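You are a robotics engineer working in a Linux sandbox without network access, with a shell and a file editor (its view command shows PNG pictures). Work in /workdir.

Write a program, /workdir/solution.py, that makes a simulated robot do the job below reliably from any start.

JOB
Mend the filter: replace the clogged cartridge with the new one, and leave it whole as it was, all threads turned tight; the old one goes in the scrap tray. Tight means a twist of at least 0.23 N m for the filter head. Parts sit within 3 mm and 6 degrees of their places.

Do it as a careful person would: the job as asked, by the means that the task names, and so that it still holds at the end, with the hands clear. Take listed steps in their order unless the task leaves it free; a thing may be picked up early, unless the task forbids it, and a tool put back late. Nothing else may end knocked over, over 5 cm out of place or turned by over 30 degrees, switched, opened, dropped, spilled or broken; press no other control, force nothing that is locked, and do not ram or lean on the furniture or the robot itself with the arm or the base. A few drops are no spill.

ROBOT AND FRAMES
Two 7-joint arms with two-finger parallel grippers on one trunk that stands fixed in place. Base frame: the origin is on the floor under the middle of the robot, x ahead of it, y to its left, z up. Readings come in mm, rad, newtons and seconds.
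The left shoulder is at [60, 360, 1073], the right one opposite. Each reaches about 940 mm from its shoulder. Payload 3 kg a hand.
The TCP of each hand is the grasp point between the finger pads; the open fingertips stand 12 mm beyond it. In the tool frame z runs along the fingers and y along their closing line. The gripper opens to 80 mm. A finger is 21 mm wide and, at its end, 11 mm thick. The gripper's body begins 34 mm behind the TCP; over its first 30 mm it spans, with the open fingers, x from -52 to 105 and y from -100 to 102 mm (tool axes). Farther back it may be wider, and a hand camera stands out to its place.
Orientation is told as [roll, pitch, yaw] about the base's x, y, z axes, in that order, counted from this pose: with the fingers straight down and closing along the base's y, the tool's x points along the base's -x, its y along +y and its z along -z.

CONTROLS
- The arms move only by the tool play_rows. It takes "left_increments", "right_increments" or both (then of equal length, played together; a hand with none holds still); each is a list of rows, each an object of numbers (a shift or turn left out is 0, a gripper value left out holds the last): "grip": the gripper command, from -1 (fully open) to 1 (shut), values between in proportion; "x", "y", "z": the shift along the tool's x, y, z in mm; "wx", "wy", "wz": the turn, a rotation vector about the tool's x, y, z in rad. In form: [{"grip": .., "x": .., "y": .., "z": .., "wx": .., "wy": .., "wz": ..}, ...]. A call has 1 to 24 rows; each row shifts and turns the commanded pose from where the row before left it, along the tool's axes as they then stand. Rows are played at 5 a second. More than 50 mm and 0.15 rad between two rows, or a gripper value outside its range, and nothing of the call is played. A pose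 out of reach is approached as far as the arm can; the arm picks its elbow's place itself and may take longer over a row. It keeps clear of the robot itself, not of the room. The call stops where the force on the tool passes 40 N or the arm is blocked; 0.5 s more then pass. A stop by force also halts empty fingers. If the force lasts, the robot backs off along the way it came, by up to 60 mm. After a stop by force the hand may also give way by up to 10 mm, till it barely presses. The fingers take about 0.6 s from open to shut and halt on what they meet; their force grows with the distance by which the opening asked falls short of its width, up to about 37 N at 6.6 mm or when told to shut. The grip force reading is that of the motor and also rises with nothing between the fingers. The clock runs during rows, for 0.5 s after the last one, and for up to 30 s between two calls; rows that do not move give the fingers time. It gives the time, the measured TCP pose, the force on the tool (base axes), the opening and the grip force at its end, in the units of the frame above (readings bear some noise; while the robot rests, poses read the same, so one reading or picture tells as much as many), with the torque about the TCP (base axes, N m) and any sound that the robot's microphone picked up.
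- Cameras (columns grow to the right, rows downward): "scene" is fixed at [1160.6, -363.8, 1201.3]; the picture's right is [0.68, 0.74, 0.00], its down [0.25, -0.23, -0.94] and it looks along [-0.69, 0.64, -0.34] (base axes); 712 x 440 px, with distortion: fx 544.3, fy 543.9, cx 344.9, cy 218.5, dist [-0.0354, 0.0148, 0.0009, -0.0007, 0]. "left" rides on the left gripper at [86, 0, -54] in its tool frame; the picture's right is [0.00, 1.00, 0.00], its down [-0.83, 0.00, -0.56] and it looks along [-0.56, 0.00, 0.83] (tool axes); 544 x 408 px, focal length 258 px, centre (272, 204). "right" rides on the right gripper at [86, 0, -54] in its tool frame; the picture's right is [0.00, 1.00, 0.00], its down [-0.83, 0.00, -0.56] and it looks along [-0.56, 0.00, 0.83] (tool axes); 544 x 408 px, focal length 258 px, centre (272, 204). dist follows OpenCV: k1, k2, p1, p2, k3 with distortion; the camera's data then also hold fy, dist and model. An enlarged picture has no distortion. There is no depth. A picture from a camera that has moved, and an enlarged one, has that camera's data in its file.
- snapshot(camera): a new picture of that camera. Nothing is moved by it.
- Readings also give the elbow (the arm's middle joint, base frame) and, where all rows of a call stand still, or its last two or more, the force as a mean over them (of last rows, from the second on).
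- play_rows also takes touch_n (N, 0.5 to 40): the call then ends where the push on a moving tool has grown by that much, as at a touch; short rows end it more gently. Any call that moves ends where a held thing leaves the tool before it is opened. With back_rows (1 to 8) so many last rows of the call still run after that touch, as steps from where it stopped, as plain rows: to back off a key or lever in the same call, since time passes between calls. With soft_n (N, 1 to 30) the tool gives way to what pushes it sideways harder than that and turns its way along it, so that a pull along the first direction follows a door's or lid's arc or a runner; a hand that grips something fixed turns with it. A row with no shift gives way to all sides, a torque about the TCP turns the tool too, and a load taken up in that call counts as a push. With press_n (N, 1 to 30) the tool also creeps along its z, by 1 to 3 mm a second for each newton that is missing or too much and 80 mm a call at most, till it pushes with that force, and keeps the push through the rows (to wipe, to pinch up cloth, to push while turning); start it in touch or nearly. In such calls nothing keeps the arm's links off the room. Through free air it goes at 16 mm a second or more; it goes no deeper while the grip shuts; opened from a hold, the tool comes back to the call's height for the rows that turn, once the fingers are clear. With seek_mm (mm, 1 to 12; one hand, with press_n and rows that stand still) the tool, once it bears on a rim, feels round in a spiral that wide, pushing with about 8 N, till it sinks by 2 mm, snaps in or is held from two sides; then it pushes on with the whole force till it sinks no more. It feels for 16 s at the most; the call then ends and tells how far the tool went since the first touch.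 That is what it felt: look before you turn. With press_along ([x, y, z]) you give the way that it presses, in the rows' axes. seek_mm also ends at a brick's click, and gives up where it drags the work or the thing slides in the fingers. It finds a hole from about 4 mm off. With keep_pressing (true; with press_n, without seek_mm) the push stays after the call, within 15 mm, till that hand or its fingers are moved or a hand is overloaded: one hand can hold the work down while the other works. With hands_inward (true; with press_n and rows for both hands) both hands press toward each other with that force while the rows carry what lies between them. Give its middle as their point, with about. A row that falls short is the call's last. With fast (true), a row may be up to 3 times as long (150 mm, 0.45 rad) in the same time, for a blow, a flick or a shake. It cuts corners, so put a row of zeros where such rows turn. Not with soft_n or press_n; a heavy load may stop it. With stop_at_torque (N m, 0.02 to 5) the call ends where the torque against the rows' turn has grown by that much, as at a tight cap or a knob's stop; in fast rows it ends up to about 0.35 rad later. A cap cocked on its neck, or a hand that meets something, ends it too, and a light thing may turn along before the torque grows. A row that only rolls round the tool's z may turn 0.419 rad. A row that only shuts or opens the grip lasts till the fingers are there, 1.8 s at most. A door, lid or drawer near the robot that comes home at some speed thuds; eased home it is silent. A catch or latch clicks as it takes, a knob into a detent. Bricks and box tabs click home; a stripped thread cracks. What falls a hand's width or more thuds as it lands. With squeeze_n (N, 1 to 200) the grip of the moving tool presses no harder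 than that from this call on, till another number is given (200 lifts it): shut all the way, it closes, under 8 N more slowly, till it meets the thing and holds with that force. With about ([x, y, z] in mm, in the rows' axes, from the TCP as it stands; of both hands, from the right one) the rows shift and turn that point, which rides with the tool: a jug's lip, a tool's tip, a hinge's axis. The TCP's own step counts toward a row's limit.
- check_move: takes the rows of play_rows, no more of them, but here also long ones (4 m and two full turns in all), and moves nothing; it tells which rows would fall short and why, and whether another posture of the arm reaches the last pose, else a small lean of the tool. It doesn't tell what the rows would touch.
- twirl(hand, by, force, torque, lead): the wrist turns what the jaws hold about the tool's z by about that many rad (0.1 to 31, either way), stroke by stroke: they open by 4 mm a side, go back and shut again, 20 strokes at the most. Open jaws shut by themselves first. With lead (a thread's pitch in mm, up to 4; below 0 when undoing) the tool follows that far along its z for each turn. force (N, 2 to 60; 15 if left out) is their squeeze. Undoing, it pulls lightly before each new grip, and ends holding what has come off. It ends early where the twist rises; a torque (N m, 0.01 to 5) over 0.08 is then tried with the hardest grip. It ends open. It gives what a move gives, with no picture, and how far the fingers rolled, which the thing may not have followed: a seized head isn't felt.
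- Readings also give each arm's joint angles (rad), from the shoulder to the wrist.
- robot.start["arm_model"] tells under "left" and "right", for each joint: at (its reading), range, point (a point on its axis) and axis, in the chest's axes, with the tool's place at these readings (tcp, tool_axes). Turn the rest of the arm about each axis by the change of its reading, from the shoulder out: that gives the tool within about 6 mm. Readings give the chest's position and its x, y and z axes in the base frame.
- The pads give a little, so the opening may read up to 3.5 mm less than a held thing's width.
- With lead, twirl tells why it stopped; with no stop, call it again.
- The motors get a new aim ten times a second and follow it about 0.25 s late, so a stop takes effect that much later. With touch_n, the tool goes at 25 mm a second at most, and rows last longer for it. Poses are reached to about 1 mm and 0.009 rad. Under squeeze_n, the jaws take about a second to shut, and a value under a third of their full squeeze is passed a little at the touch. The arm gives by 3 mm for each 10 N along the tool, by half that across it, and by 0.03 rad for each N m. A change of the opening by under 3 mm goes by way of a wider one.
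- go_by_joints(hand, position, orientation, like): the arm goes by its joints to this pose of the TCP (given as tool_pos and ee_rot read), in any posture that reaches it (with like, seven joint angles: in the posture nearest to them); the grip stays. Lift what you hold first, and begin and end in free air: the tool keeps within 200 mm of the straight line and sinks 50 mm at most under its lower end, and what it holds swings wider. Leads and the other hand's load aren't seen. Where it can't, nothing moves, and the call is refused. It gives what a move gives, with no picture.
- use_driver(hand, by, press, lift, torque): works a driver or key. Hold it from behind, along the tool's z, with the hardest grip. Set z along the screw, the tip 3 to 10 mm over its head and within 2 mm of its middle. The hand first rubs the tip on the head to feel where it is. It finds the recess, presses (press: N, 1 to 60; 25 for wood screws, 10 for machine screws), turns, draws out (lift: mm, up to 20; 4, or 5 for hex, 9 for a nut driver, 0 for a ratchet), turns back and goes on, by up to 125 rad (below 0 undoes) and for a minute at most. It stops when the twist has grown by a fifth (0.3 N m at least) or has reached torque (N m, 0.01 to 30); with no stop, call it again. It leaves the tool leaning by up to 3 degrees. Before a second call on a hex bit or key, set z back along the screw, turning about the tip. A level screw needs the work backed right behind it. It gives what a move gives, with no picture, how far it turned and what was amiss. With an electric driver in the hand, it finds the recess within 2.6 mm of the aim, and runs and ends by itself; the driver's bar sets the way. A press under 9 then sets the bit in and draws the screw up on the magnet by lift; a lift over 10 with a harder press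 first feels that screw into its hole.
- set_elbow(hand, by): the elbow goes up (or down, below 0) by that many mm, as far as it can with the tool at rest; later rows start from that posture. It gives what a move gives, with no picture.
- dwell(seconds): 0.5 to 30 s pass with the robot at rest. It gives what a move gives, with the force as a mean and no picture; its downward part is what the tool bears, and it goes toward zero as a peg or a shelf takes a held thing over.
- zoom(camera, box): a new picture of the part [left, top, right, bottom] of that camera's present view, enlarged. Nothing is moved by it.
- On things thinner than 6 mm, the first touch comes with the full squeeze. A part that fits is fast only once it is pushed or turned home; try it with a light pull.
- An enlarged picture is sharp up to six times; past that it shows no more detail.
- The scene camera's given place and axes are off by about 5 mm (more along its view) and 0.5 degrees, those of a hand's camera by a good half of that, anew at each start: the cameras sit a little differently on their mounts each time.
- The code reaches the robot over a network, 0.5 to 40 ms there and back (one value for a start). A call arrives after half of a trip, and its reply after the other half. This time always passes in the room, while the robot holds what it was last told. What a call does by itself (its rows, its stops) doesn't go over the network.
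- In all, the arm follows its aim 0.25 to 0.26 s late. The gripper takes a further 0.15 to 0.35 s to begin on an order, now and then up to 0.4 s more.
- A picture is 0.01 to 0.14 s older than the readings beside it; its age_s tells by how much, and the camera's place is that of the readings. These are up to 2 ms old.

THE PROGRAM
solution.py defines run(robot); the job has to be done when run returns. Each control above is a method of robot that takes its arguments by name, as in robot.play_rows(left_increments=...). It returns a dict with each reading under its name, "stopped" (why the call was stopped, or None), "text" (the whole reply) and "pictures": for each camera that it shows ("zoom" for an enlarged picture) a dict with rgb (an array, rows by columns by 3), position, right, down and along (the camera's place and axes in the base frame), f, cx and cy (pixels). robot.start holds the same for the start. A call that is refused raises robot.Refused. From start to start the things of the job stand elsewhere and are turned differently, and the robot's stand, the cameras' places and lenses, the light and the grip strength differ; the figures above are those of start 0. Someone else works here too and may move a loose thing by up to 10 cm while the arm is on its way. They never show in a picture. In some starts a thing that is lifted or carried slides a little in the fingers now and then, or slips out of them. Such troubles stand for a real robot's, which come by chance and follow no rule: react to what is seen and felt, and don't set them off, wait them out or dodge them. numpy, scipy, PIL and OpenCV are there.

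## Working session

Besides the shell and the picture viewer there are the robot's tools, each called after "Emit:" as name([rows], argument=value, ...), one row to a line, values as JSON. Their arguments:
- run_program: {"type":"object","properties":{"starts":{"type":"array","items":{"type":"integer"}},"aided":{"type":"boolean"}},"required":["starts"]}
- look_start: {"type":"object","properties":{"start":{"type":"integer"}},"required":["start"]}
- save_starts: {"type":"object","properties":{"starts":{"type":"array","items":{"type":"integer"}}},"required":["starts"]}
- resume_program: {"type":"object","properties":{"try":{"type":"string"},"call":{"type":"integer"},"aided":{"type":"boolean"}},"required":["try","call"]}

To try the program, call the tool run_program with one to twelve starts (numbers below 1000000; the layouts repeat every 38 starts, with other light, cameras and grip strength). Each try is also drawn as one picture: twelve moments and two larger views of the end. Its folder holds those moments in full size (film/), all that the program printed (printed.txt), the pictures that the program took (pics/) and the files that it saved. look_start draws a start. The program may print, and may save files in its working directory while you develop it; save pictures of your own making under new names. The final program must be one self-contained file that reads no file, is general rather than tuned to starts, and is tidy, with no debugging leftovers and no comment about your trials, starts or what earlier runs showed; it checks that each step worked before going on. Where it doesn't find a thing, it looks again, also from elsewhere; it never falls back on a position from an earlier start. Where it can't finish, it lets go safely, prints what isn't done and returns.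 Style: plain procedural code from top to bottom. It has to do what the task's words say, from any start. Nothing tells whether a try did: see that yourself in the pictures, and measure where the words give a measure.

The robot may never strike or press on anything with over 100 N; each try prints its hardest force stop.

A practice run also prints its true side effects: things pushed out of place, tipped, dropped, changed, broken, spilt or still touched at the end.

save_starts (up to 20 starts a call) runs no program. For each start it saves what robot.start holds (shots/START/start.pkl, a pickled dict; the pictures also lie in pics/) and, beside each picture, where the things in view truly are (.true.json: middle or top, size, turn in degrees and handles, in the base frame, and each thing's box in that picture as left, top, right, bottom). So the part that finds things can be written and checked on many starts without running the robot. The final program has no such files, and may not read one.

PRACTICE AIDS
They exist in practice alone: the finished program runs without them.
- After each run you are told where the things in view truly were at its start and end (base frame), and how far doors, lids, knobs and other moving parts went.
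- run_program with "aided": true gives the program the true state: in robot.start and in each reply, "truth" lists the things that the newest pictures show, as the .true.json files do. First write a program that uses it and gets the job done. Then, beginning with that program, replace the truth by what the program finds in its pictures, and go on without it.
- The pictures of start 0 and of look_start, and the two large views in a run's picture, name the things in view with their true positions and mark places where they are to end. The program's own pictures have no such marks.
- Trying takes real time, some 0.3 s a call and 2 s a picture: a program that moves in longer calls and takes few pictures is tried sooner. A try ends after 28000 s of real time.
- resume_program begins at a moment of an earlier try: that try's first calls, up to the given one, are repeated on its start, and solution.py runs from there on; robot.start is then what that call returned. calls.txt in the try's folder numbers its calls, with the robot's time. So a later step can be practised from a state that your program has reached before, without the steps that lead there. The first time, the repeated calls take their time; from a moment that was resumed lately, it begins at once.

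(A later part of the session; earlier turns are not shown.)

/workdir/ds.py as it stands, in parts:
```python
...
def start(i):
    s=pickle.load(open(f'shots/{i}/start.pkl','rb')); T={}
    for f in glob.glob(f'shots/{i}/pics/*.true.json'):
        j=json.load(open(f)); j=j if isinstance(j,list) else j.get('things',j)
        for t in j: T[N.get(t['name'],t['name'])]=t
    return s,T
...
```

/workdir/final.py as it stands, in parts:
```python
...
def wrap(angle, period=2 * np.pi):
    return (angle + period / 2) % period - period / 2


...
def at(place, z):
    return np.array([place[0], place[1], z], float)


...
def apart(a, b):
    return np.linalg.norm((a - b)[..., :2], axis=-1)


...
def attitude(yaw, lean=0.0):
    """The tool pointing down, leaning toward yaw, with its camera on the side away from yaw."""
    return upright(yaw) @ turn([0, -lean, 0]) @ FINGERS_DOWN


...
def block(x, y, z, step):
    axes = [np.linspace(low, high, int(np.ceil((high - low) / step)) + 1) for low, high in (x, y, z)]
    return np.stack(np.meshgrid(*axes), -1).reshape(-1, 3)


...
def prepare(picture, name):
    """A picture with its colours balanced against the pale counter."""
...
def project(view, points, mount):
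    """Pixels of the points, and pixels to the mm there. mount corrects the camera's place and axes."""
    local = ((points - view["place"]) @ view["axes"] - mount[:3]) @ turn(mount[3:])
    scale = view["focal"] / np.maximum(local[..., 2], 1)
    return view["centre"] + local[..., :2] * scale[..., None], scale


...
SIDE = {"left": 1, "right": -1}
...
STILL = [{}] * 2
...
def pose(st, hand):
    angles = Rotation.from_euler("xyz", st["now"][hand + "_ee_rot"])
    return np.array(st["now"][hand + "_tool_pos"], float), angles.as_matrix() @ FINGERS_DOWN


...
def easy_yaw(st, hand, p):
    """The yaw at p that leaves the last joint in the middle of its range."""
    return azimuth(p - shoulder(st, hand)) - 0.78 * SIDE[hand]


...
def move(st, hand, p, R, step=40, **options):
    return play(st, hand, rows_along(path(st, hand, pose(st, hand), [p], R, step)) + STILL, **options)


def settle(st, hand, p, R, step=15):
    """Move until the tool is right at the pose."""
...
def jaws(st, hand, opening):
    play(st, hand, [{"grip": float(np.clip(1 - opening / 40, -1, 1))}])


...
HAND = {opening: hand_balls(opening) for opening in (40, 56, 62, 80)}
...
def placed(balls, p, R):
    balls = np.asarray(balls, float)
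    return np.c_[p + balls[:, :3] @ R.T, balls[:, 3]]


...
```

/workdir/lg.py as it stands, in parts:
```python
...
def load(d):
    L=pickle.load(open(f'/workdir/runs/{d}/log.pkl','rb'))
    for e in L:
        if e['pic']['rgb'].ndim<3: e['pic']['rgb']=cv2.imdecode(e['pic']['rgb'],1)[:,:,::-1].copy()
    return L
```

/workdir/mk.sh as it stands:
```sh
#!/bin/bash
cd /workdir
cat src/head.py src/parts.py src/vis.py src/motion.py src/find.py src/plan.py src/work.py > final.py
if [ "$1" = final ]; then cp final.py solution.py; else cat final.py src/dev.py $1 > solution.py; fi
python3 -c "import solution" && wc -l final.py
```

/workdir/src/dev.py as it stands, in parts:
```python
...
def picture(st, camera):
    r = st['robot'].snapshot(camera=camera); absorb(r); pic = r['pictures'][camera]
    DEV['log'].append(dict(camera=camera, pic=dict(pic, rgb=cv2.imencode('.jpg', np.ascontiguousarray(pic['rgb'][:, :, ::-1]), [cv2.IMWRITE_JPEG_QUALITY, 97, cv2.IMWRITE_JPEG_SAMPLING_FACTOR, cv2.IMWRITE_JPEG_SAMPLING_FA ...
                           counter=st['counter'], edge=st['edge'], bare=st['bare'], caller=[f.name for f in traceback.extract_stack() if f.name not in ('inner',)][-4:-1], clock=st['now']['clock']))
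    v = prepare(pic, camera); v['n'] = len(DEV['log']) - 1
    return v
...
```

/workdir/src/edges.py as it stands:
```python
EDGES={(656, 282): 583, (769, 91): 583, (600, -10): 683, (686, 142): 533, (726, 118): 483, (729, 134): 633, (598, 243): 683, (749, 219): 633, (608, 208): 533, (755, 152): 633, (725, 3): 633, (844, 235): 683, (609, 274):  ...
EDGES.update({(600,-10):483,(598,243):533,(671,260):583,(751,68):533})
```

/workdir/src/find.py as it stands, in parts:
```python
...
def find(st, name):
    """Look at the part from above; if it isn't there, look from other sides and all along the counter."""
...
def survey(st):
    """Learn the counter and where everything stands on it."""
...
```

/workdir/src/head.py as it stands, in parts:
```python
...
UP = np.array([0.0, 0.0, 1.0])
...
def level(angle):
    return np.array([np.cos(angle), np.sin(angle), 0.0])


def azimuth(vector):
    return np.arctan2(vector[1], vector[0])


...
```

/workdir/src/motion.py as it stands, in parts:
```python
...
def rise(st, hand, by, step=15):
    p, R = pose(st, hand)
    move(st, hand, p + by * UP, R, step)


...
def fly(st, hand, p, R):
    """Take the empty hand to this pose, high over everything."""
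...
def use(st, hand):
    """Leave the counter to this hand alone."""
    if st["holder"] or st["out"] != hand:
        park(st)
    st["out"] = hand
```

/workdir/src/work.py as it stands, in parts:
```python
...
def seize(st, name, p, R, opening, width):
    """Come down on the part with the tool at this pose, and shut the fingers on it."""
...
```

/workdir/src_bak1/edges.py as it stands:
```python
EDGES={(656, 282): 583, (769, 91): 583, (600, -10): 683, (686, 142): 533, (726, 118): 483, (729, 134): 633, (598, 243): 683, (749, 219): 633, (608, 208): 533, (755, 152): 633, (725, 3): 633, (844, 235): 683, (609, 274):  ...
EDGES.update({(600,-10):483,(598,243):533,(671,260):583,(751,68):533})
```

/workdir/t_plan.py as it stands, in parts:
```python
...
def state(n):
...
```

```bash
cd /workdir; cat > t_hand.py <<'E'
import pickle,sys,numpy as np,cv2
from final import *
ims=[]
for n in map(int,sys.argv[1:]):
    d=pickle.load(open(f'shots/{n}/start.pkl','rb')); pic=d['pictures']['scene']; v=prepare(pic,'scene')
    focal, centre = pic["f"], np.array([pic["cx"], pic["cy"]])
    lens = np.array([[focal, 0, centre[0]], [0, focal, centre[1]], [0, 0, 1]])
    rgb=cv2.undistort(pic['rgb'],lens,np.array(pic['dist'],float))
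    for h in SIDE:
        p,R=pose(dict(now=d),h)
        c,_=project(v,(p+R@[20,0,-70])[None],np.zeros(6)); c=c[0].astype(int)
        k=4; w=70
        big=cv2.resize(cv2.getRectSubPix(rgb,(2*w,2*w),(float(c[0]),float(c[1]))),None,fx=k,fy=k,interpolation=cv2.INTER_CUBIC)[:,:,::-1].copy()
        px,_=project(v,placed(HAND[80],p,R)[:,:3],np.zeros(6))
        for q in (px-c+w)*k: cv2.circle(big,(int(q[0]),int(q[1])),1,(0,0,255),-1)
        ims.append(big)
cv2.imwrite('v/a.png',np.vstack([np.hstack(ims[i:i+2]) for i in range(0,len(ims),2)]))
E
python3 t_hand.py 0 1
```

```text
(no output)
```

View /workdir/v/a.png

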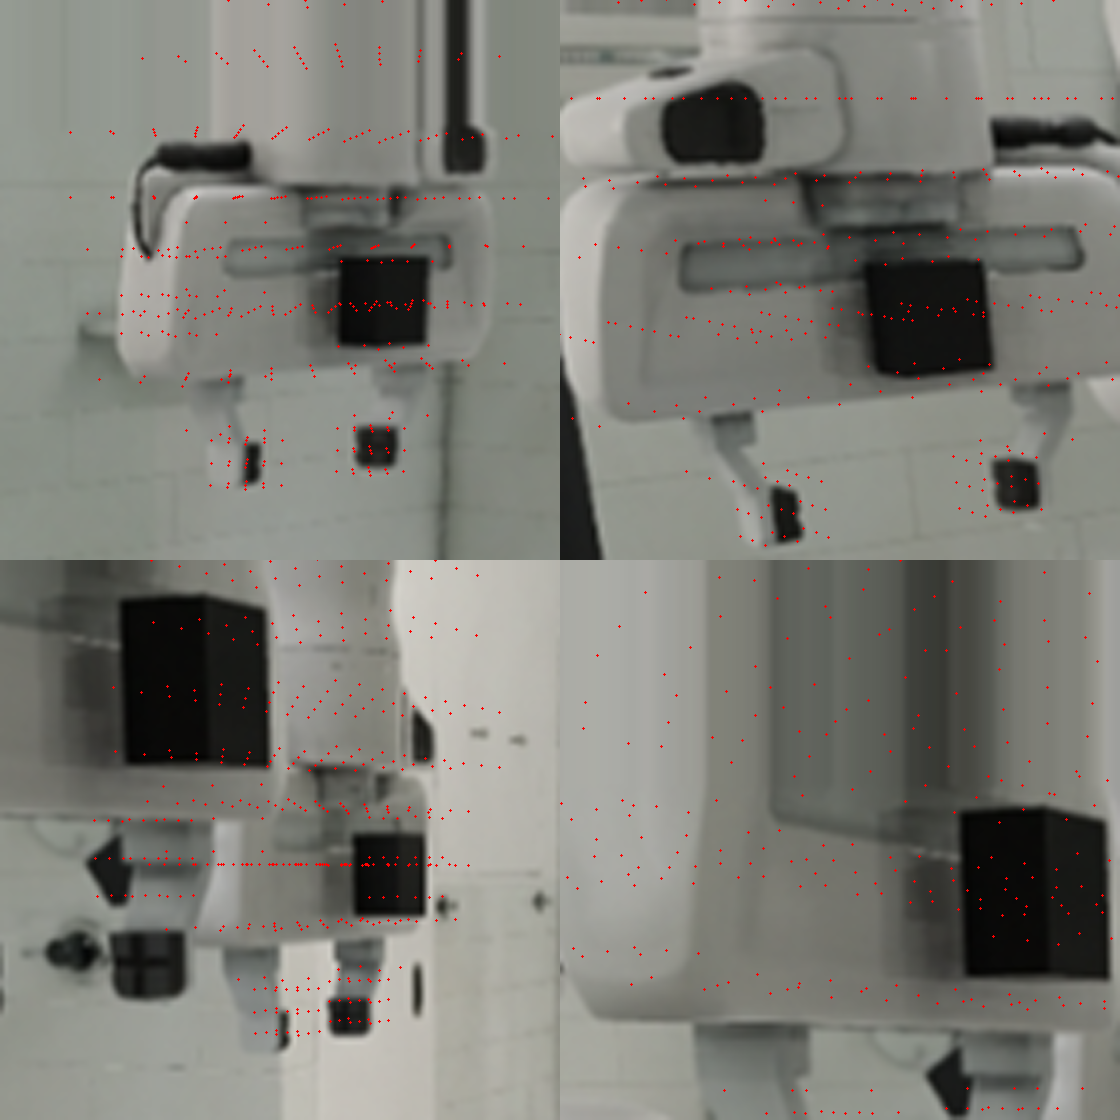

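```bash
cd /workdir; cat > t_hand.py <<'E'
import pickle,sys,numpy as np,cv2,lg
from final import *
ims=[];C=[]
CAM=np.array([[0,1,0],[-.83,0,-.56],[-.56,0,.83]]).T; CAM/=np.linalg.norm(CAM,axis=0)
for d in ['019_start22','019_start24','019_start26','019_start27','020_start28','020_start29','020_start31','021_start33']:
  L=lg.load(d)
  for a,b in zip(L,L[1:]):
    if b['camera']=='scene' and 'hover' in b['caller']:
        h=a['pic']; A=np.column_stack([h[k] for k in ('right','down','along')]); R=A@CAM.T; p=np.array(h['position'])-R@[86,0,-54]
        s=np.array(b['pic']['position'])-p; dist=np.linalg.norm(s); s=R.T@s/dist
        C.append((abs(s[0])+dist/3000,p,R,b['pic'],b['mount']['scene'],s))
  del L
C.sort(key=lambda c:c[0])
for _,p,R,pic,m,s in C[:6]:
        v=prepare(pic,'scene'); print(s.round(2))
        focal, centre = pic["f"], np.array([pic["cx"], pic["cy"]])
        lens = np.array([[focal, 0, centre[0]], [0, focal, centre[1]], [0, 0, 1]])
        rgb=cv2.undistort(pic['rgb'],lens,np.array(pic['dist'],float))
        c,sc=project(v,(p+R@[50,0,-60])[None],m); c=c[0].astype(int)
        w=int(130*sc[0]); k=500/2/w
        big=cv2.resize(cv2.getRectSubPix(rgb,(2*w,2*w),(float(c[0]),float(c[1]))),(500,500),interpolation=cv2.INTER_CUBIC)[:,:,::-1].copy()
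        g=block((0,160),(0,0),(-120,0),20)
        px,_=project(v,p+g@R.T,m)
        for q in (px-c+w)*k: cv2.circle(big,(int(q[0]),int(q[1])),1,(0,255,0),-1)
        H=HAND[80]; H=H[H[:,0]>56]
        px,_=project(v,placed(H,p,R)[:,:3],m)
        for q in (px-c+w)*k: cv2.circle(big,(int(q[0]),int(q[1])),2,(0,0,255),-1)
        ims.append(big)
cv2.imwrite('v/a.png',np.vstack([np.hstack(ims[i:i+3]) for i in range(0,len(ims),3)]))
E
python3 t_hand.py
```

```text
[ 0.14 -0.95 -0.28]
[ 0.34 -0.92 -0.18]
[-0.37 -0.93 -0.04]
[ 0.51 -0.8  -0.32]
[ 0.55  0.73 -0.41]
[ 0.43  0.86 -0.27]
```

View /workdir/v/a.png

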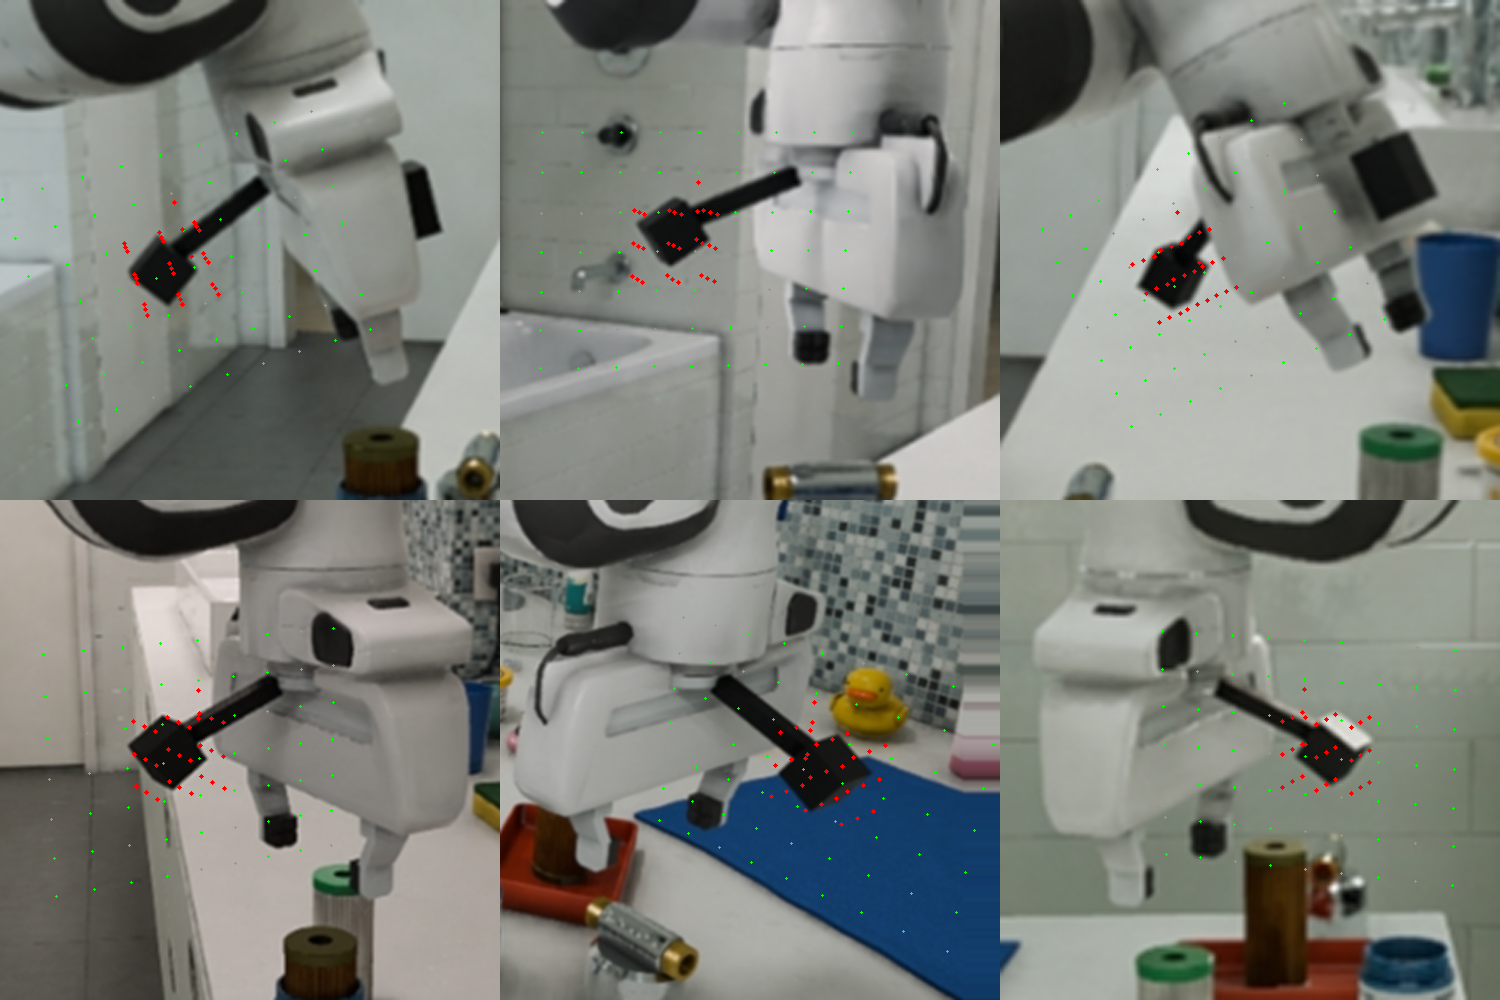

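```bash
cd /workdir; tail -32 runs/021_start1/out.txt | cut -c1-200; echo; tail -30 runs/021_start34/out.txt | cut -c1-200; grep -n "touch_n': 6" runs/021_start1/verbose.txt | tail -4 | cut -c1-330;  grep -n "touch_n': 6" runs/021_start34/verbose.txt | tail -4 | cut -c1-330; python3 -c "
from PIL import Image
a=Image.open('runs/021_start1/film.png'); print(a.size)"
```

```text
    try: r = _adv2(st); DROPS['bad'] = 0; return r
             ~~~~~^^^^
  File "solution.py", line 1266, in advance
    shift(st, fallen[0], out_of_the_way)
    ~~~~~^^^^^^^^^^^^^^^^^^^^^^^^^^^^^^^
  File "solution.py", line 1408, in inner
    try: r = f(st, *a, **k)
             ~^^^^^^^^^^^^^
  File "solution.py", line 1092, in shift
    seize(st, part, p + spin @ q, spin @ Q, opening, width)
    ~~~~~^^^^^^^^^^^^^^^^^^^^^^^^^^^^^^^^^^^^^^^^^^^^^^^^^^
  File "solution.py", line 1408, in inner
    try: r = f(st, *a, **k)
             ~^^^^^^^^^^^^^
  File "solution.py", line 941, in seize
    raise Trouble(f"the hand met something over the {TITLES[name]}")
<run_path>.Trouble: the hand met something over the new cartridge

During handling of the above exception, another exception occurred:

Traceback (most recent call last):
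  File "solution.py", line 1477, in run
    try: _run(robot)
         ~~~~^^^^^^^
  File "solution.py", line 1355, in run
    if not advance(st):
           ~~~~~~~^^^^
  File "solution.py", line 1533, in advance
    if DROPS['bad'] > 2: raise SystemError('stuck')
                         ^^^^^^^^^^^^^^^^^^^^^^^^^^
SystemError: stuck
 652.0  END cpu 31 pics 72 bowl [637.0, 41.0, 819.0] y-70.0 t0 | new [834.0, 55.0, 801.0] y-57.0 t90 | head [708.0, 52.0, 814.0] y18.0 t0 | tray [782.0, -110.0, 792.0] y111.0 t0 | old [782.0, -113.0, 

  File "solution.py", line 1282, in advance
    shift(st, "old", in_the_tray, ["tray"])
    ~~~~~^^^^^^^^^^^^^^^^^^^^^^^^^^^^^^^^^^
  File "solution.py", line 1408, in inner
    try: r = f(st, *a, **k)
             ~^^^^^^^^^^^^^
  File "solution.py", line 1092, in shift
    seize(st, part, p + spin @ q, spin @ Q, opening, width)
    ~~~~~^^^^^^^^^^^^^^^^^^^^^^^^^^^^^^^^^^^^^^^^^^^^^^^^^^
  File "solution.py", line 1408, in inner
    try: r = f(st, *a, **k)
             ~^^^^^^^^^^^^^
  File "solution.py", line 941, in seize
    raise Trouble(f"the hand met something over the {TITLES[name]}")
<run_path>.Trouble: the hand met something over the clogged cartridge

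During handling of the above exception, another exception occurred:

Traceback (most recent call last):
  File "solution.py", line 1477, in run
    try: _run(robot)
         ~~~~^^^^^^^
  File "solution.py", line 1355, in run
    if not advance(st):
           ~~~~~~~^^^^
  File "solution.py", line 1533, in advance
    if DROPS['bad'] > 2: raise SystemError('stuck')
                         ^^^^^^^^^^^^^^^^^^^^^^^^^^
SystemError: stuck
 555.7  END cpu 27 pics 60 bowl [739.0, -74.0, 819.0] y93.0 t0 | new [776.0, 180.0, 830.0] y87.0 t0 | head [814.0, -326.0, 814.0] y-68.0 t0 | tray [810.0, -215.0, 792.0] y0.0 t0 | old [851.0, -12.0, 8
197:482.9 left 8 {'x': 13.83, 'y': 0.3, 'z': 25.62} {'touch_n': 6} | l [859.3, 26.2, 880.2] -0.787 F[-0.03, 0.07, -0.17] M[-0.04, 0.01, 0.0] w61.3 e[ 370.  280. 1131.] q7 -0.408 
221:551.2 left 8 {'x': -13.51, 'y': 0.15, 'z': 26.69} {'touch_n': 6} | l [834.4, 55.3, 819.7] -2.545 F[0.13, -0.2, 0.01] M[-0.01, -0.02, -0.03] w55.8 e[ 360.  236. 1111.] q7 -1.709 
240:603.2 left 8 {'x': -13.26, 'y': -0.77, 'z': 26.64} {'touch_n': 6} | l [834.8, 55.4, 817.7] -2.56 F[0.5, 0.5, -0.2] M[-0.05, 0.01, -0.03] w56.1 e[ 359.  235. 1112.] q7 -1.735 stopped in row 7 (left hand): the force on the tool changed by as much as was asked; the c
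258:652.0 right 8 {'x': 13.92, 'y': 0.71, 'z': 26.39, 'wz': 0.01} {'touch_n': 6} | r [817.9, 44.0, 827.7] 0.583 F[0.5, -0.5, -0.3] M[0.03, 0.04, 0.07] w55.6 e[ 369. -261. 1106.] q7 0.178 stopped in row 6 (right hand): the force on the tool changed by as much as was asked; the 
188:451.1 left 8 {'x': -0.6, 'y': -0.65, 'z': 29.91} {'touch_n': 6} | l [766.7, 32.3, 878.3] -0.387 F[0.1, -0.03, -0.34] M[-0.01, 0.03, -0.02] w62.2 e[ 348.  250. 1174.] q7 0.124 
204:485.1 right 9 {'x': 13.97, 'y': -0.67, 'z': 27.28} {'touch_n': 6} | r [841.3, -27.6, 832.1] 0.983 F[-0.1, 0.6, 0.2] M[-0.01, 0.09, -0.03] w55.9 e[ 376. -295. 1115.] q7 -0.649 stopped in row 5 (right hand): the force on the tool changed by as much as was asked; the 
219:520.5 right 9 {'x': 16.08, 'y': -1.05, 'z': 27.11} {'touch_n': 6} | r [840.5, -28.2, 832.0] 0.99 F[0.0, 0.1, 1.1] M[-0.02, 0.13, -0.01] w55.8 e[ 380. -296. 1114.] q7 -0.648 stopped in row 5 (right hand): the force on the tool changed by as much as was asked; the 
234:555.7 right 8 {'x': 12.75, 'y': -0.94, 'z': 26.98, 'wz': -0.01} {'touch_n': 6} | r [840.7, -28.8, 831.6] 0.986 F[-0.2, -0.3, -0.7] M[-0.04, 0.01, 0.0] w55.8 e[ 378. -298. 1114.] q7 -0.639 stopped in row 5 (right hand): the force on the tool changed by as much as was asked; the 
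(1280, 1000)
```

```bash
cd /workdir; grep -n -B3 -A1 "!! seize" runs/021_start1/out.txt | cut -c1-220;  grep -n -B3 -A1 "!! seize" runs/021_start34/out.txt | cut -c1-220; python3 -c "
from PIL import Image
a=Image.open('runs/021_start1/film.png').crop((0,600,1280,1000)); b=Image.open('runs/021_start34/film.png').crop((0,600,1280,1000))
c=Image.new('RGB',(1280,800)); c.paste(a,(0,0)); c.paste(b,(0,400)); c.save('v/a.png')"
```

```text
84- 536.2   reachable NO left [(array([805. ,  32.5, 801.2]), np.float64(0.61), np.float64(0.25)), (array([816.4, 366.2, 868.4]), np.float64(-1.9), np.float64(1.42))] 
85- 536.2   choose_way new NONE 
86- 545.5   locate #[56] new [834.6  55.  805.6] err [ 0.6 -0.   4.6] tilt 83/90 <<<< [0.86] 
87: 553.4   !! seize Trouble("the new cartridge isn't felt where it was seen")
88- 553.4  let_go 
--
97- 588.2   reachable NO left [(array([804.4,  32.7, 802.2]), np.float64(0.59), np.float64(0.25)), (array([816.3, 366.3, 868.6]), np.float64(-1.93), np.float64(1.37))] 
98- 588.2   choose_way new NONE 
99- 597.6   locate #[63] new [834.9  54.3 802.1] err [ 0.9 -0.7  1.1] tilt 91/90 [0.98] 
100: 603.2   !! seize Trouble('the hand met something over the new cartridge')
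101- 603.2  let_go 
--
110- 638.0   reachable NO left [(array([820.3,  42.7, 804.2]), np.float64(0.6), np.float64(0.5)), (array([796.3, 186.3, 849.7]), np.float64(-1.93), np.float64(1.11))] 
111- 638.0   reachable NO left [(array([804.5,  32. , 803.5]), np.float64(0.6), np.float64(0.25)), (array([806.3, 306.3, 868.7]), np.float64(-1.93), np.float64(1.36))] 
112- 646.7   locate #[70] new [833.6  54.8 800.4] err [-0.4 -0.2 -0.6] tilt 90/90 [0.83] 
113: 652.0   !! seize Trouble('the hand met something over the new cartridge')
114-Traceback (most recent call last):
64- 467.5   locate #[43] new [775.8 180.  829.8] err [-0.2  0.  -0.2] tilt 0/0 [0.96] 
65- 467.5  shift old in_the_tray
66- 479.7   locate #[44] old [851.2 -11.5 799.4] err [ 0.2  0.5 -1.6] tilt 90/90 [1.0] 
67: 485.1   !! seize Trouble('the hand met something over the clogged cartridge')
68- 485.1  let_go 
--
74- 509.1   locate #[50] old [853.6 -11.3 797.6] err [ 2.6  0.7 -3.4] tilt 88/90 <<<< [1.0] 
75- 509.1  shift old in_the_tray
76- 515.3   locate #[51] old [851.1 -11.3 799.3] err [ 0.1  0.7 -1.7] tilt 90/90 [1.0] 
77: 520.5   !! seize Trouble('the hand met something over the clogged cartridge')
78- 520.5  let_go 
--
84- 544.3   locate #[57] old [852.8 -10.9 797.5] err [ 1.8  1.1 -3.5] tilt 88/90 <<<< [1.0] 
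85- 544.3  shift old in_the_tray
86- 550.8   locate #[58] old [851.4 -11.6 799.3] err [ 0.4  0.4 -1.7] tilt 90/90 [1.0] 
87: 555.7   !! seize Trouble('the hand met something over the clogged cartridge')
88-Traceback (most recent call last):
```

View /workdir/v/a.png

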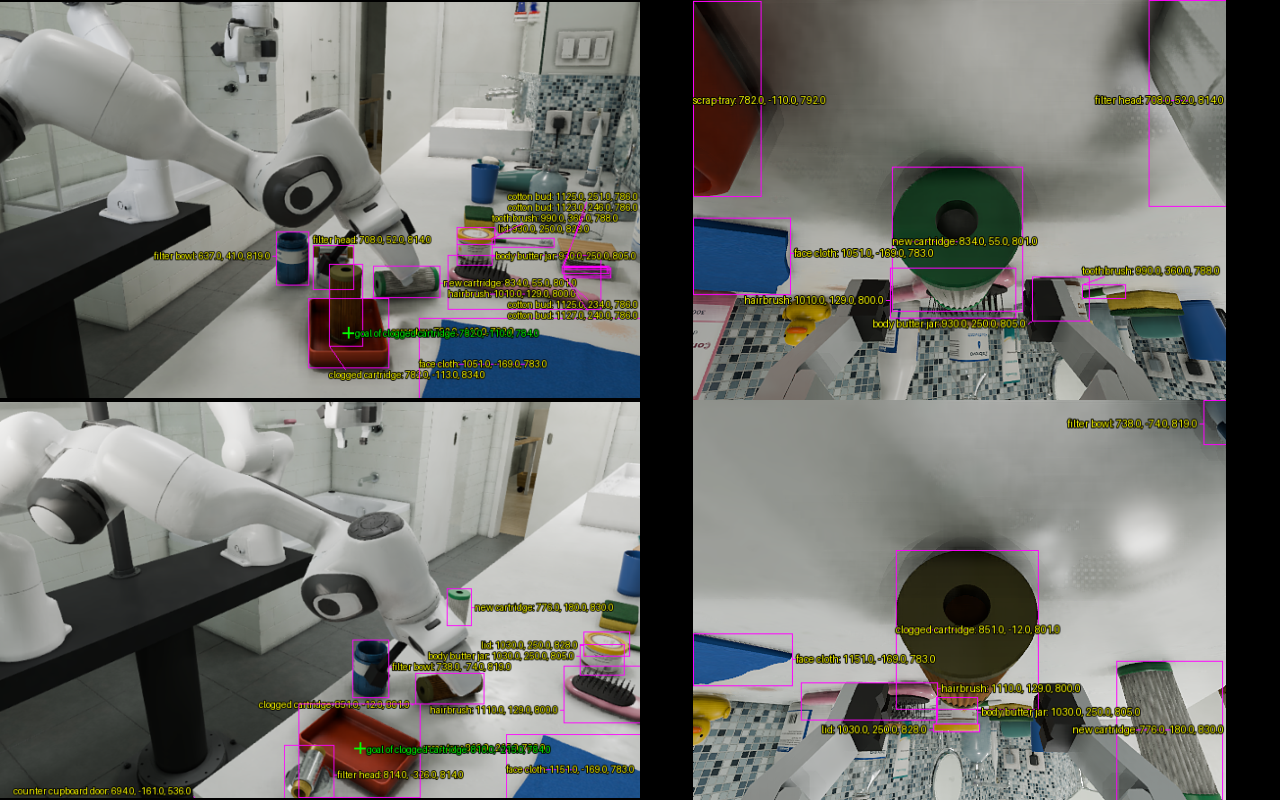

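```bash
cd /workdir; awk '$0 ~ /48[0-9]\./' runs/021_start34/calls.txt | cut -c1-200 | head; head -3 runs/021_start34/calls.txt | cut -c1-200
cat > x.py <<'E'

def run(robot):
    np.set_printoptions(precision=2, suppress=True)
    st = dict(robot=robot, now=robot.start, held={}, out='right', holder=None, things={})
    def tell(tag):
        n = st['now']; p, R = pose(st, 'right')
        F = np.array(n.get('right_mean force', n['right_force'])); M = np.array(n['right_moment'])
        r = np.cross(F, M) / (F @ F) * 1000
        print(tag, p, 'F', F, 'M', M, 'tool r', R.T @ r, 'dir', R.T @ F / np.linalg.norm(F), 'q', n['right_joint angles'], (n['stopped'] or '')[:50])
    tell('start')
    for k in range(5):
        p, R = pose(st, 'right')
        v = R.T @ [0, 0, -2.5]
        st['now'] = robot.play_rows(right_increments=[dict(x=float(v[0]), y=float(v[1]), z=float(v[2]))] + STILL * 2)
        tell(k)
        if np.linalg.norm(st['now']['right_force']) > 15: break
    v = prepare(robot.start['pictures']['scene'], 'scene') if 'scene' in robot.start['pictures'] else prepare(robot.snapshot(camera='scene')['pictures']['scene'], 'scene')
    c, s = project(v, np.array([[790, -50, 850.]]), np.zeros(6)); c = c[0]
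    robot.zoom(camera='scene', box=[int(c[0] - 110), int(c[1] - 80), int(c[0] + 110), int(c[1] + 80)])
E
cat final.py x.py > solution.py
```

```text
270 481.6 s play_rows
271 483.5 s play_rows
272 485.1 s play_rows
273 486.1 s play_rows
274 489.1 s play_rows
1 4.3 s play_rows
2 6.0 s play_rows
3 9.3 s play_rows
```

Emit:
resume_program(try="021_start34", call=272, aided=true)

```text
start 34: the program ran to its end; ended at 488 s after 7 calls; force stops 1, the hardest at 40 N; side effects: sf tray was pushed out of place; sf old is still touched; picture: runs/022_start34/film.png
truly, at the start (base frame, mm): filter bowl middle [755.0, -82.0, 819.0], turned -68.0 degrees; new cartridge middle [767.0, 33.0, 830.0], turned 87.0 degrees; filter head middle [755.0, -82.0, 879.0], turned -68.0 degrees; tray top [810.0, -215.0, 784.0], turned 0.0 degrees; scrap tray middle [810.0, -215.0, 792.0], turned 0.0 degrees
truly, at the end (base frame, mm): filter bowl middle [726.0, -72.0, 819.0], turned 54.0 degrees; new cartridge middle [777.0, 180.0, 830.0], turned 87.0 degrees; filter head middle [697.0, -325.0, 814.0], turned -95.0 degrees; clogged cartridge middle [785.0, -103.0, 831.0], turned 86.0 degrees; hairbrush middle [1110.0, 129.0, 800.0], turned 172.0 degrees; face cloth middle [1151.0, -169.0, 783.0]; counter cupboard door middle [694.0, -161.0, 536.0], turned to 0.0 degrees (shut 0.0, open 105.0); lid middle [1030.0, 250.0, 828.0], turned -90.0 degrees; body butter jar middle [1030.0, 250.0, 805.0], turned -90.0 degrees; right upper drawer middle [864.0, 300.0, 633.0], slid to 0.0 (shut 0.0, open 410.0)
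truly, parts that move: counter cupboard door turns from 0 (shut) to 105 (open) degrees: 0 at the start, 0 to 0 on the way, 0 at the end; right upper drawer slides from 0 (shut) to 410 (open) mm: 0 at the start, 0 to 0 on the way, 0 at the end
start [848.1 -76.4 862.9] F [ 0.2 -0.2  0.5] M [0.05 0.   0.  ] tool r [-47.77  65.6   -8.53] dir [-0.52 -0.47 -0.72] q [0.108, 1.031, 0.325, 1.22, -0.286, 0.461, -0.087] stopped in row 3 (right hand): the force on the to
0 [846.9 -76.3 860.2] F [0.3  0.3  0.45] M [ 0.01 -0.02  0.01] tool r [-14.72 -12.64  34.31] dir [-0.93  0.18 -0.33] q [0.106, 1.031, 0.323, 1.23, -0.288, 0.449, -0.086] 
1 [846.9 -76.2 857.8] F [0.26 0.01 0.14] M [0.03 0.01 0.01] tool r [ -9.19  23.59 -24.71] dir [-0.91 -0.41 -0.05] q [0.105, 1.035, 0.325, 1.236, -0.288, 0.433, -0.086] 
2 [846.9 -76.5 855.7] F [0.31 0.04 0.4 ] M [-0.01  0.04  0.02] tool r [ 38.84  -3.98 -77.38] dir [-0.87 -0.23 -0.43] q [0.106, 1.038, 0.323, 1.232, -0.288, 0.433, -0.086] 
3 [846.9 -76.5 853.7] F [0.3  0.29 1.28] M [-0.04  0.13 -0.02] tool r [ 70.45  26.77 -68.9 ] dir [-0.71  0.08 -0.7 ] q [0.106, 1.044, 0.323, 1.229, -0.286, 0.435, -0.087] 
4 [847.1 -76.2 853.2] F [1.58 1.21 5.83] M [-0.1   0.37 -0.09] tool r [ 42.16  20.22 -43.12] dir [-0.73  0.05 -0.69] q [0.108, 1.047, 0.323, 1.222, -0.286, 0.443, -0.087]
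```

```bash
cd /workdir; cat > x.py <<'E'

def run(robot):
    np.set_printoptions(precision=1, suppress=True)
    st = dict(robot=robot, now=robot.start, held={}, out='left', holder=None, things={}, counter=780)
    T = {t['name']: t for t in robot.start['truth']}
    c = np.array(T['filter head']['centre'], float); top = 913; print(T['filter head'], T['new cartridge']['centre'], T['scrap tray']['centre'])
    h = 'left'
    pipe = np.radians(T['filter head']['yaw'])
    yaw = easy_yaw(st, h, c); yaw = yaw + wrap(pipe + np.pi / 2 - yaw, np.pi)
    R = attitude(yaw)
    for x, y in [(60, 70), (60, -70), (46, 70), (75, 60), (90, 60), (-55, 70), (-46, -70), (-70, 0), (60, 0), (130, 0)]:
        p = at(c - R @ [x, y, 0], top - 20)
        move(st, h, at(p, top + 40), R)
        move(st, h, p, R, 15)
        t = move(st, h, at(p, top - 88), R, 3, touch_n=3)
        n = st['now']
        print((x, y), t, 'z tool', round(pose(st, h)[0][2] - top, 1), n.get('left_mean force', n['left_force']), n['left_moment'])
        move(st, h, at(p, top + 40), R)
E
cat final.py x.py > solution.py; python3 - <<'E'
from t_plan import *
for n in range(38):
    s=state(n); T=s['things']; print(n,T['filter'][0][:2],int(apart(T['filter'][0],T['new'][0])),int(apart(T['filter'][0],T['tray'][0])),end=' | ')
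E
```

```text
0 [656. 282.] 160 301 | 1 [769.  91.] 109 201 | 2 [600. -10.] 151 205 | 3 [686. 142.] 100 232 | 4 [726. 118.] 221 174 | 5 [729. 134.] 140 201 | 6 [598. 243.] 88 187 | 7 [749. 219.] 117 284 | 8 [608. 208.] 159 277 | 9 [755. 152.] 150 267 | 10 [725.   3.] 142 220 | 11 [844. 235.] 198 188 | 12 [609. 274.] 142 190 | 13 [692. -81.] 180 144 | 14 [715.  68.] 93 133 | 15 [668.  30.] 128 199 | 16 [641. 243.] 108 160 | 17 [636. 136.] 139 202 | 18 [740. 115.] 126 281 | 19 [750. 257.] 98 274 | 20 [789.  53.] 152 146 | 21 [709.  -8.] 137 185 | 22 [712. 133.] 174 216 | 23 [671. 260.] 206 207 | 24 [703. 142.] 186 166 | 25 [819. 208.] 132 222 | 26 [771.  93.] 101 122 | 27 [755. 102.] 89 125 | 28 [785.  93.] 114 174 | 29 [646.  -1.] 117 147 | 30 [761. 127.] 113 192 | 31 [692. 124.] 108 241 | 32 [687. 168.] 148 174 | 33 [771. 205.] 119 176 | 34 [755. -82.] 115 143 | 35 [782. -37.] 192 146 | 36 [751.  68.] 182 123 | 37 [808.  77.] 106 172 | 
```

Emit:
run_program(starts=[23], aided=true)

```text
start 23: the program ran to its end; ended at 93 s after 42 calls; force stops 0; side effects: none; picture: runs/023_start23/film.png
truly, at the start (base frame, mm): filter bowl middle [671.0, 260.0, 819.0], turned -88.0 degrees; new cartridge middle [811.0, 108.0, 830.0], turned 114.0 degrees; filter head middle [671.0, 260.0, 879.0], turned -88.0 degrees; tray top [682.0, 53.0, 784.0], turned -148.0 degrees; scrap tray middle [682.0, 53.0, 792.0], turned -148.0 degrees
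truly, at the end (base frame, mm): filter bowl middle [671.0, 260.0, 819.0], turned -88.0 degrees; new cartridge middle [811.0, 108.0, 830.0], turned 114.0 degrees; filter head middle [671.0, 260.0, 879.0], turned -88.0 degrees; tray top [682.0, 53.0, 784.0], turned -148.0 degrees; lid middle [930.0, 400.0, 828.0], turned -90.0 degrees; body butter jar middle [930.0, 400.0, 805.0], turned -90.0 degrees; hairbrush middle [1010.0, 279.0, 800.0], turned 172.0 degrees; scrap tray middle [682.0, 53.0, 792.0], turned -148.0 degrees; toothbrush middle [990.0, 510.0, 788.0], turned 8.0 degrees; right upper drawer middle [764.0, 450.0, 633.0], slid to 0.0 (shut 0.0, open 410.0); cotton bud box lid middle [1125.0, 410.0, 821.0], turned 0.0 degrees; cotton bud middle [1125.0, 384.0, 786.0], turned 0.0 degrees; cotton bud middle [1123.0, 396.0, 786.0], turned 0.0 degrees; cotton bud middle [1127.0, 390.0, 786.0], turned 0.0 degrees; cotton bud middle [1125.0, 401.0, 786.0], turned 0.0 degrees; cotton bud box middle [1125.0, 410.0, 800.0], turned 0.0 degrees
truly, parts that move: right upper drawer slides from 0 (shut) to 410 (open) mm: 0 at the start, 0 to 0 on the way, 0 at the end; counter cupboard door turns from 0 (shut) to 105 (open) degrees: 0 at the start, 0 to 0 on the way, 0 at the end
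{'name': 'filter head', 'centre': [671.0, 260.0, 879.0], 'size': [68.0, 58.0, 68.0], 'yaw': -88.0, 'tilt': 0, 'foot_top_z': [845.0, 913.0]} [811.0, 108.0, 830.0] [682.0, 53.0, 792.0]
(60, 70) True z tool -70.6 [1.1, -0.2, 0.3] [0.03, 0.01, 0.01]
(60, -70) True z tool -60.6 [0.2, 0.6, -0.3] [0.0, 0.01, 0.04]
(46, 70) True z tool -51.8 [0.7, 0.2, 1.0] [0.04, 0.07, -0.09]
(75, 60) False z tool -85.3 [0.61, -0.25, 0.21] [0.0, 0.01, -0.04]
(90, 60) True z tool -67.4 [-1.0, 0.6, 0.8] [-0.08, -0.05, -0.02]
(-55, 70) True z tool -55.6 [-0.3, -0.8, 0.3] [0.04, -0.02, 0.01]
(-46, -70) True z tool -40.1 [0.5, 0.2, 0.1] [0.02, 0.01, 0.04]
(-70, 0) True z tool -66.8 [1.0, -1.1, 0.4] [-0.01, 0.03, 0.0]
(60, 0) True z tool -75.6 [0.3, 0.1, -0.5] [0.03, -0.03, -0.03]
(130, 0) False z tool -86.8 [0.01, -0.17, 0.04] [0.0, 0.04, -0.04]
```

```bash
cd /workdir; cat > x.py <<'E'

def run(robot):
    np.set_printoptions(precision=1, suppress=True)
    st = dict(robot=robot, now=robot.start, held={}, out='left', holder=None, things={}, counter=780)
    T = {t['name']: t for t in robot.start['truth']}
    c = np.array(T['filter head']['centre'], float); top = 913
    for yaw, lean, place in [(0.98, 0.5, (841, -60)), (-2.5, -0.5, (800, -120)), (0.3, 0.79, (800, -120))]:
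        h = 'right'; R = attitude(yaw if lean > 0 else 2.0, lean)
        move(st, h, at(place, 1000), R); jaws(st, h, 56)
        move(st, h, at(place, 862), R, 15)
        t = move(st, h, at(place, 785), R, 5, touch_n=6); n = st['now']
        print(yaw, lean, t, pose(st, h)[0], n['right_force'], n['right_moment'], n['right_joint angles'])
        move(st, h, at(place, 1000), R)
    move(st, h, np.array([450, -300, 1100.]), attitude(0))
    h = 'left'
    pipe = np.radians(T['filter head']['yaw'])
    yaw = easy_yaw(st, h, c); yaw = yaw + wrap(pipe + np.pi / 2 - yaw, np.pi)
    R = attitude(yaw)
    for x, y in [(92, 0), (92, 45), (92, 53), (92, 60), (92, -53), (92, -60), (105, 60), (118, 0), (40, 70), (-40, 70), (40, -70), (-40, -70), (20, 100), (0, 128)]:
        p = at(c - R @ [x, y, 0], top - 15)
        move(st, h, at(p, top + 40), R)
        settle(st, h, p, R, 15)
        z = p[2]
        while z > top - 84:
            z -= 2.0
            v = R.T @ [0, 0, -2.0]
            st['now'] = n = robot.play_rows(left_increments=[dict(x=float(v[0]), y=float(v[1]), z=float(v[2]))] + STILL)
            F = np.array(n.get('left_mean force', n['left_force']))
            if np.linalg.norm(F) > 3: break
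        M = np.array(n['left_moment'])
        print((x, y), 'z tool', round(pose(st, h)[0][2] - top, 1), 'F', R.T @ F, 'at', R.T @ np.cross(F, M) / (F @ F) * 1000)
        move(st, h, at(p, top + 40), R)
E
cat final.py x.py > solution.py
```

```text
(no output)
```

Emit:
run_program(starts=[23], aided=true)

```text
start 23: the program ran to its end; ended at 461 s after 375 calls; force stops 0; side effects: none; picture: runs/024_start23/film.png
truly, at the start (base frame, mm): filter bowl middle [671.0, 260.0, 819.0], turned -88.0 degrees; new cartridge middle [811.0, 108.0, 830.0], turned 114.0 degrees; filter head middle [671.0, 260.0, 879.0], turned -88.0 degrees; tray top [682.0, 53.0, 784.0], turned -148.0 degrees; scrap tray middle [682.0, 53.0, 792.0], turned -148.0 degrees
truly, at the end (base frame, mm): filter bowl middle [671.0, 260.0, 819.0], turned -88.0 degrees; new cartridge middle [811.0, 108.0, 830.0], turned 114.0 degrees; filter head middle [671.0, 260.0, 879.0], turned -88.0 degrees; tray top [682.0, 53.0, 784.0], turned -148.0 degrees; scrap tray middle [682.0, 53.0, 792.0], turned -148.0 degrees; hairbrush middle [1010.0, 279.0, 800.0], turned 172.0 degrees; lid middle [930.0, 400.0, 828.0], turned -90.0 degrees; body butter jar middle [930.0, 400.0, 805.0], turned -90.0 degrees; face cloth middle [1051.0, -19.0, 783.0]; counter cupboard door middle [594.0, -11.0, 536.0], turned to 0.0 degrees (shut 0.0, open 105.0)
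truly, parts that move: counter cupboard door turns from 0 (shut) to 105 (open) degrees: 0 at the start, 0 to 0 on the way, 0 at the end; right upper drawer slides from 0 (shut) to 410 (open) mm: 0 at the start, 0 to 0 on the way, 0 at the end
0.98 0.5 True [843.1 -60.2 795.6] [0.1, 0.2, 0.6] [0.0, 0.03, -0.01] [0.127, 1.21, 0.344, 1.047, 0.047, 0.541, -0.82]
-2.5 -0.5 True [ 800.6 -119.7  795.7] [-0.5, -0.1, 0.6] [0.0, 0.02, -0.03] [0.51, 1.154, -0.171, 1.005, -0.408, 1.035, -1.34]
0.3 0.79 True [ 799.8 -120.1  813.4] [-0.2, 0.5, 0.3] [0.01, 0.0, 0.0] [0.291, 0.96, 0.101, 1.642, 0.358, -0.269, -0.372]
(92, 0) z tool -49.9 F [-0.  -0.5 -4.3] at [87.6 -4.1 -0.4]
(92, 45) z tool -54.0 F [ 1.  -0.2 -4.2] at [77.6 21.4 17.9]
(92, 53) z tool -68.2 F [-0.1  0.9 -3. ] at [-28.  -95.1 -29.3]
(92, 60) z tool -68.5 F [ 0.4 -0.2 -5.1] at [-28.5 -81.1   0.2]
(92, -53) z tool -85.1 F [-0.3  0.1  0.2] at [43.7 45.1 40.1]
(92, -60) z tool -84.7 F [ 0.3 -0.2 -0.2] at [  5.7  74.6 -55.7]
(105, 60) z tool -66.3 F [ 0.3  1.  -3.7] at [-20.9 -78.6 -23. ]
(118, 0) z tool -71.6 F [ 0.5  0.  -3.1] at [80.8  0.8 13.1]
(40, 70) z tool -40.9 F [-1.8 -0.5 -4.1] at [ 29.8  56.9 -19.8]
(-40, 70) z tool -39.2 F [ 1.2 -0.2 -2.9] at [-35.6  41.6 -17.3]
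(40, -70) z tool -38.9 F [-0.4  0.5 -5. ] at [ 27.7 -44.6  -7.3]
(-40, -70) z tool -37.6 F [ 0.8  0.7 -4.9] at [-44.3 -58.8 -15.8]
(20, 100) z tool -34.7 F [ 0.4  0.7 -3.1] at [16.9 80.  21.2]
(0, 128) z tool -38.0 F [ 0.5  0.2 -4.8] at [ -2.  105.7   5. ]
```

```bash
cd /workdir; cat > x.py <<'E'

def _run(robot):
    st = dict(robot=robot, now=robot.start, mount={camera: np.zeros(6) for camera in ("scene", *SIDE)}, calibrated=[],
              counter=None, edge=None, bare=None, views=[], things={}, home=None, homings=0,
              out=None, holder=None, held={}, opening=80, width=0)
    survey(st)
    h = 'right'; use(st, h); p = st['things']['new'][0]; R = attitude(0.7)
    fly(st, h, p + 110 * UP, R); seize(st, 'new', p + 39 * UP, R, 62, 41.5); rise(st, h, 30)
    R = attitude(0.7, 0.95); move(st, h, np.array([800, 60, 880.]), R, 15); move(st, h, np.array([800, 60, 820.]), R, 3, touch_n=3)
    st['held'] = {}; jaws(st, h, 62); rise(st, h, 100); jaws(st, h, 80)
    find(st, 'new')
    for lean, z in [(0.5, -20), (-0.5, 0), (0.25, 0)]:
        p, Q = st['things']['new']; yaw = 0.7 + wrap(azimuth(Q[:, 2]) - 0.7, np.pi)
        R = attitude(yaw, lean) if lean > 0 else attitude(yaw - np.pi, lean)
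        if lean < 0: h = 'left'; use(st, h)
        q = p + z * level(yaw)
        fly(st, h, at(q, 910), R); jaws(st, h, 56); settle(st, h, at(q, 842), R)
        for k in range(20):
            v = R.T @ [0, 0, -2.0]
            st['now'] = n = robot.play_rows(**{h + '_increments': [dict(x=float(v[0]), y=float(v[1]), z=float(v[2]))] + STILL})
            F = np.array(n.get(h + '_mean force', n[h + '_force']))
            if np.linalg.norm(F) > 5: break
        M = np.array(n[h + '_moment'])
        print(lean, pose(st, h)[0], 'cart', p, 'F', R.T @ F, 'at', R.T @ np.cross(F, M) / (F @ F) * 1000)
        picture(st, h)
        vv = picture(st, 'scene'); c = project(vv, p[None] + 30 * UP, np.zeros(6))[0][0]
        robot.zoom(camera='scene', box=[int(c[0] - 110), int(c[1] - 80), int(c[0] + 110), int(c[1] + 80)])
        rise(st, h, 100)
E
./mk.sh x.py
```

```text
1372 final.py
```

Emit:
run_program(starts=[34], aided=true)

```text
start 34: the program ran to its end; ended at 195 s after 126 calls; force stops 0; side effects: none; picture: runs/025_start34/film.png
truly, at the start (base frame, mm): filter bowl middle [755.0, -82.0, 819.0], turned -68.0 degrees; new cartridge middle [767.0, 33.0, 830.0], turned 87.0 degrees; filter head middle [755.0, -82.0, 879.0], turned -68.0 degrees; tray top [810.0, -215.0, 784.0], turned 0.0 degrees; scrap tray middle [810.0, -215.0, 792.0], turned 0.0 degrees
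truly, at the end (base frame, mm): filter bowl middle [752.0, -85.0, 819.0], turned -64.0 degrees; new cartridge middle [800.0, 62.0, 801.0], turned 131.0 degrees; filter head middle [752.0, -85.0, 879.0], turned -64.0 degrees; tray top [810.0, -215.0, 784.0], turned 0.0 degrees; scrap tray middle [810.0, -215.0, 792.0], turned 0.0 degrees; lid middle [1030.0, 250.0, 828.0], turned -90.0 degrees; hairbrush middle [1110.0, 129.0, 800.0], turned 172.0 degrees; body butter jar middle [1030.0, 250.0, 805.0], turned -90.0 degrees; right upper drawer middle [864.0, 300.0, 633.0], slid to 0.0 (shut 0.0, open 410.0); toothbrush middle [1090.0, 360.0, 788.0], turned 8.0 degrees; face cloth middle [1151.0, -169.0, 783.0]; counter cupboard door middle [694.0, -161.0, 536.0], turned to 0.0 degrees (shut 0.0, open 105.0)
truly, parts that move: counter cupboard door turns from 0 (shut) to 105 (open) degrees: 0 at the start, 0 to 0 on the way, 0 at the end; right upper drawer slides from 0 (shut) to 410 (open) mm: 0 at the start, 0 to 0 on the way, 0 at the end
0.5 [788.9  45.9 831.9] cart [804.5  60.2 796.4] F [-4.2  0.2 -4. ] at [ 69.  -38.7 -74.3]
-0.5 [803.2  59.5 805.5] cart [804.5  60.2 796.4] F [ 3.1 -1.  -5.7] at [-37.6  -7.2 -19.6]
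0.25 [802.8  60.6 803.1] cart [804.5  60.2 796.4] F [0.2 0.3 0.1] at [-43.6  53.8 -69.5]
```

```bash
cd /workdir; ls runs/025_start34/pics | tail -12; python3 - <<'E'
import glob,cv2,numpy as np
z=sorted(glob.glob('runs/025_start34/pics/*zoom*.png')); 
ims=[cv2.resize(cv2.imread(f),(660,480)) for f in z[:2]]
cv2.imwrite('v/a.png',np.hstack(ims))
E
```

```text
112_left.json
112_left.png
113_scene.json
113_scene.png
114_zoom.json
114_zoom.png
146_left.json
146_left.png
147_scene.json
147_scene.png
148_zoom.json
148_zoom.png
```

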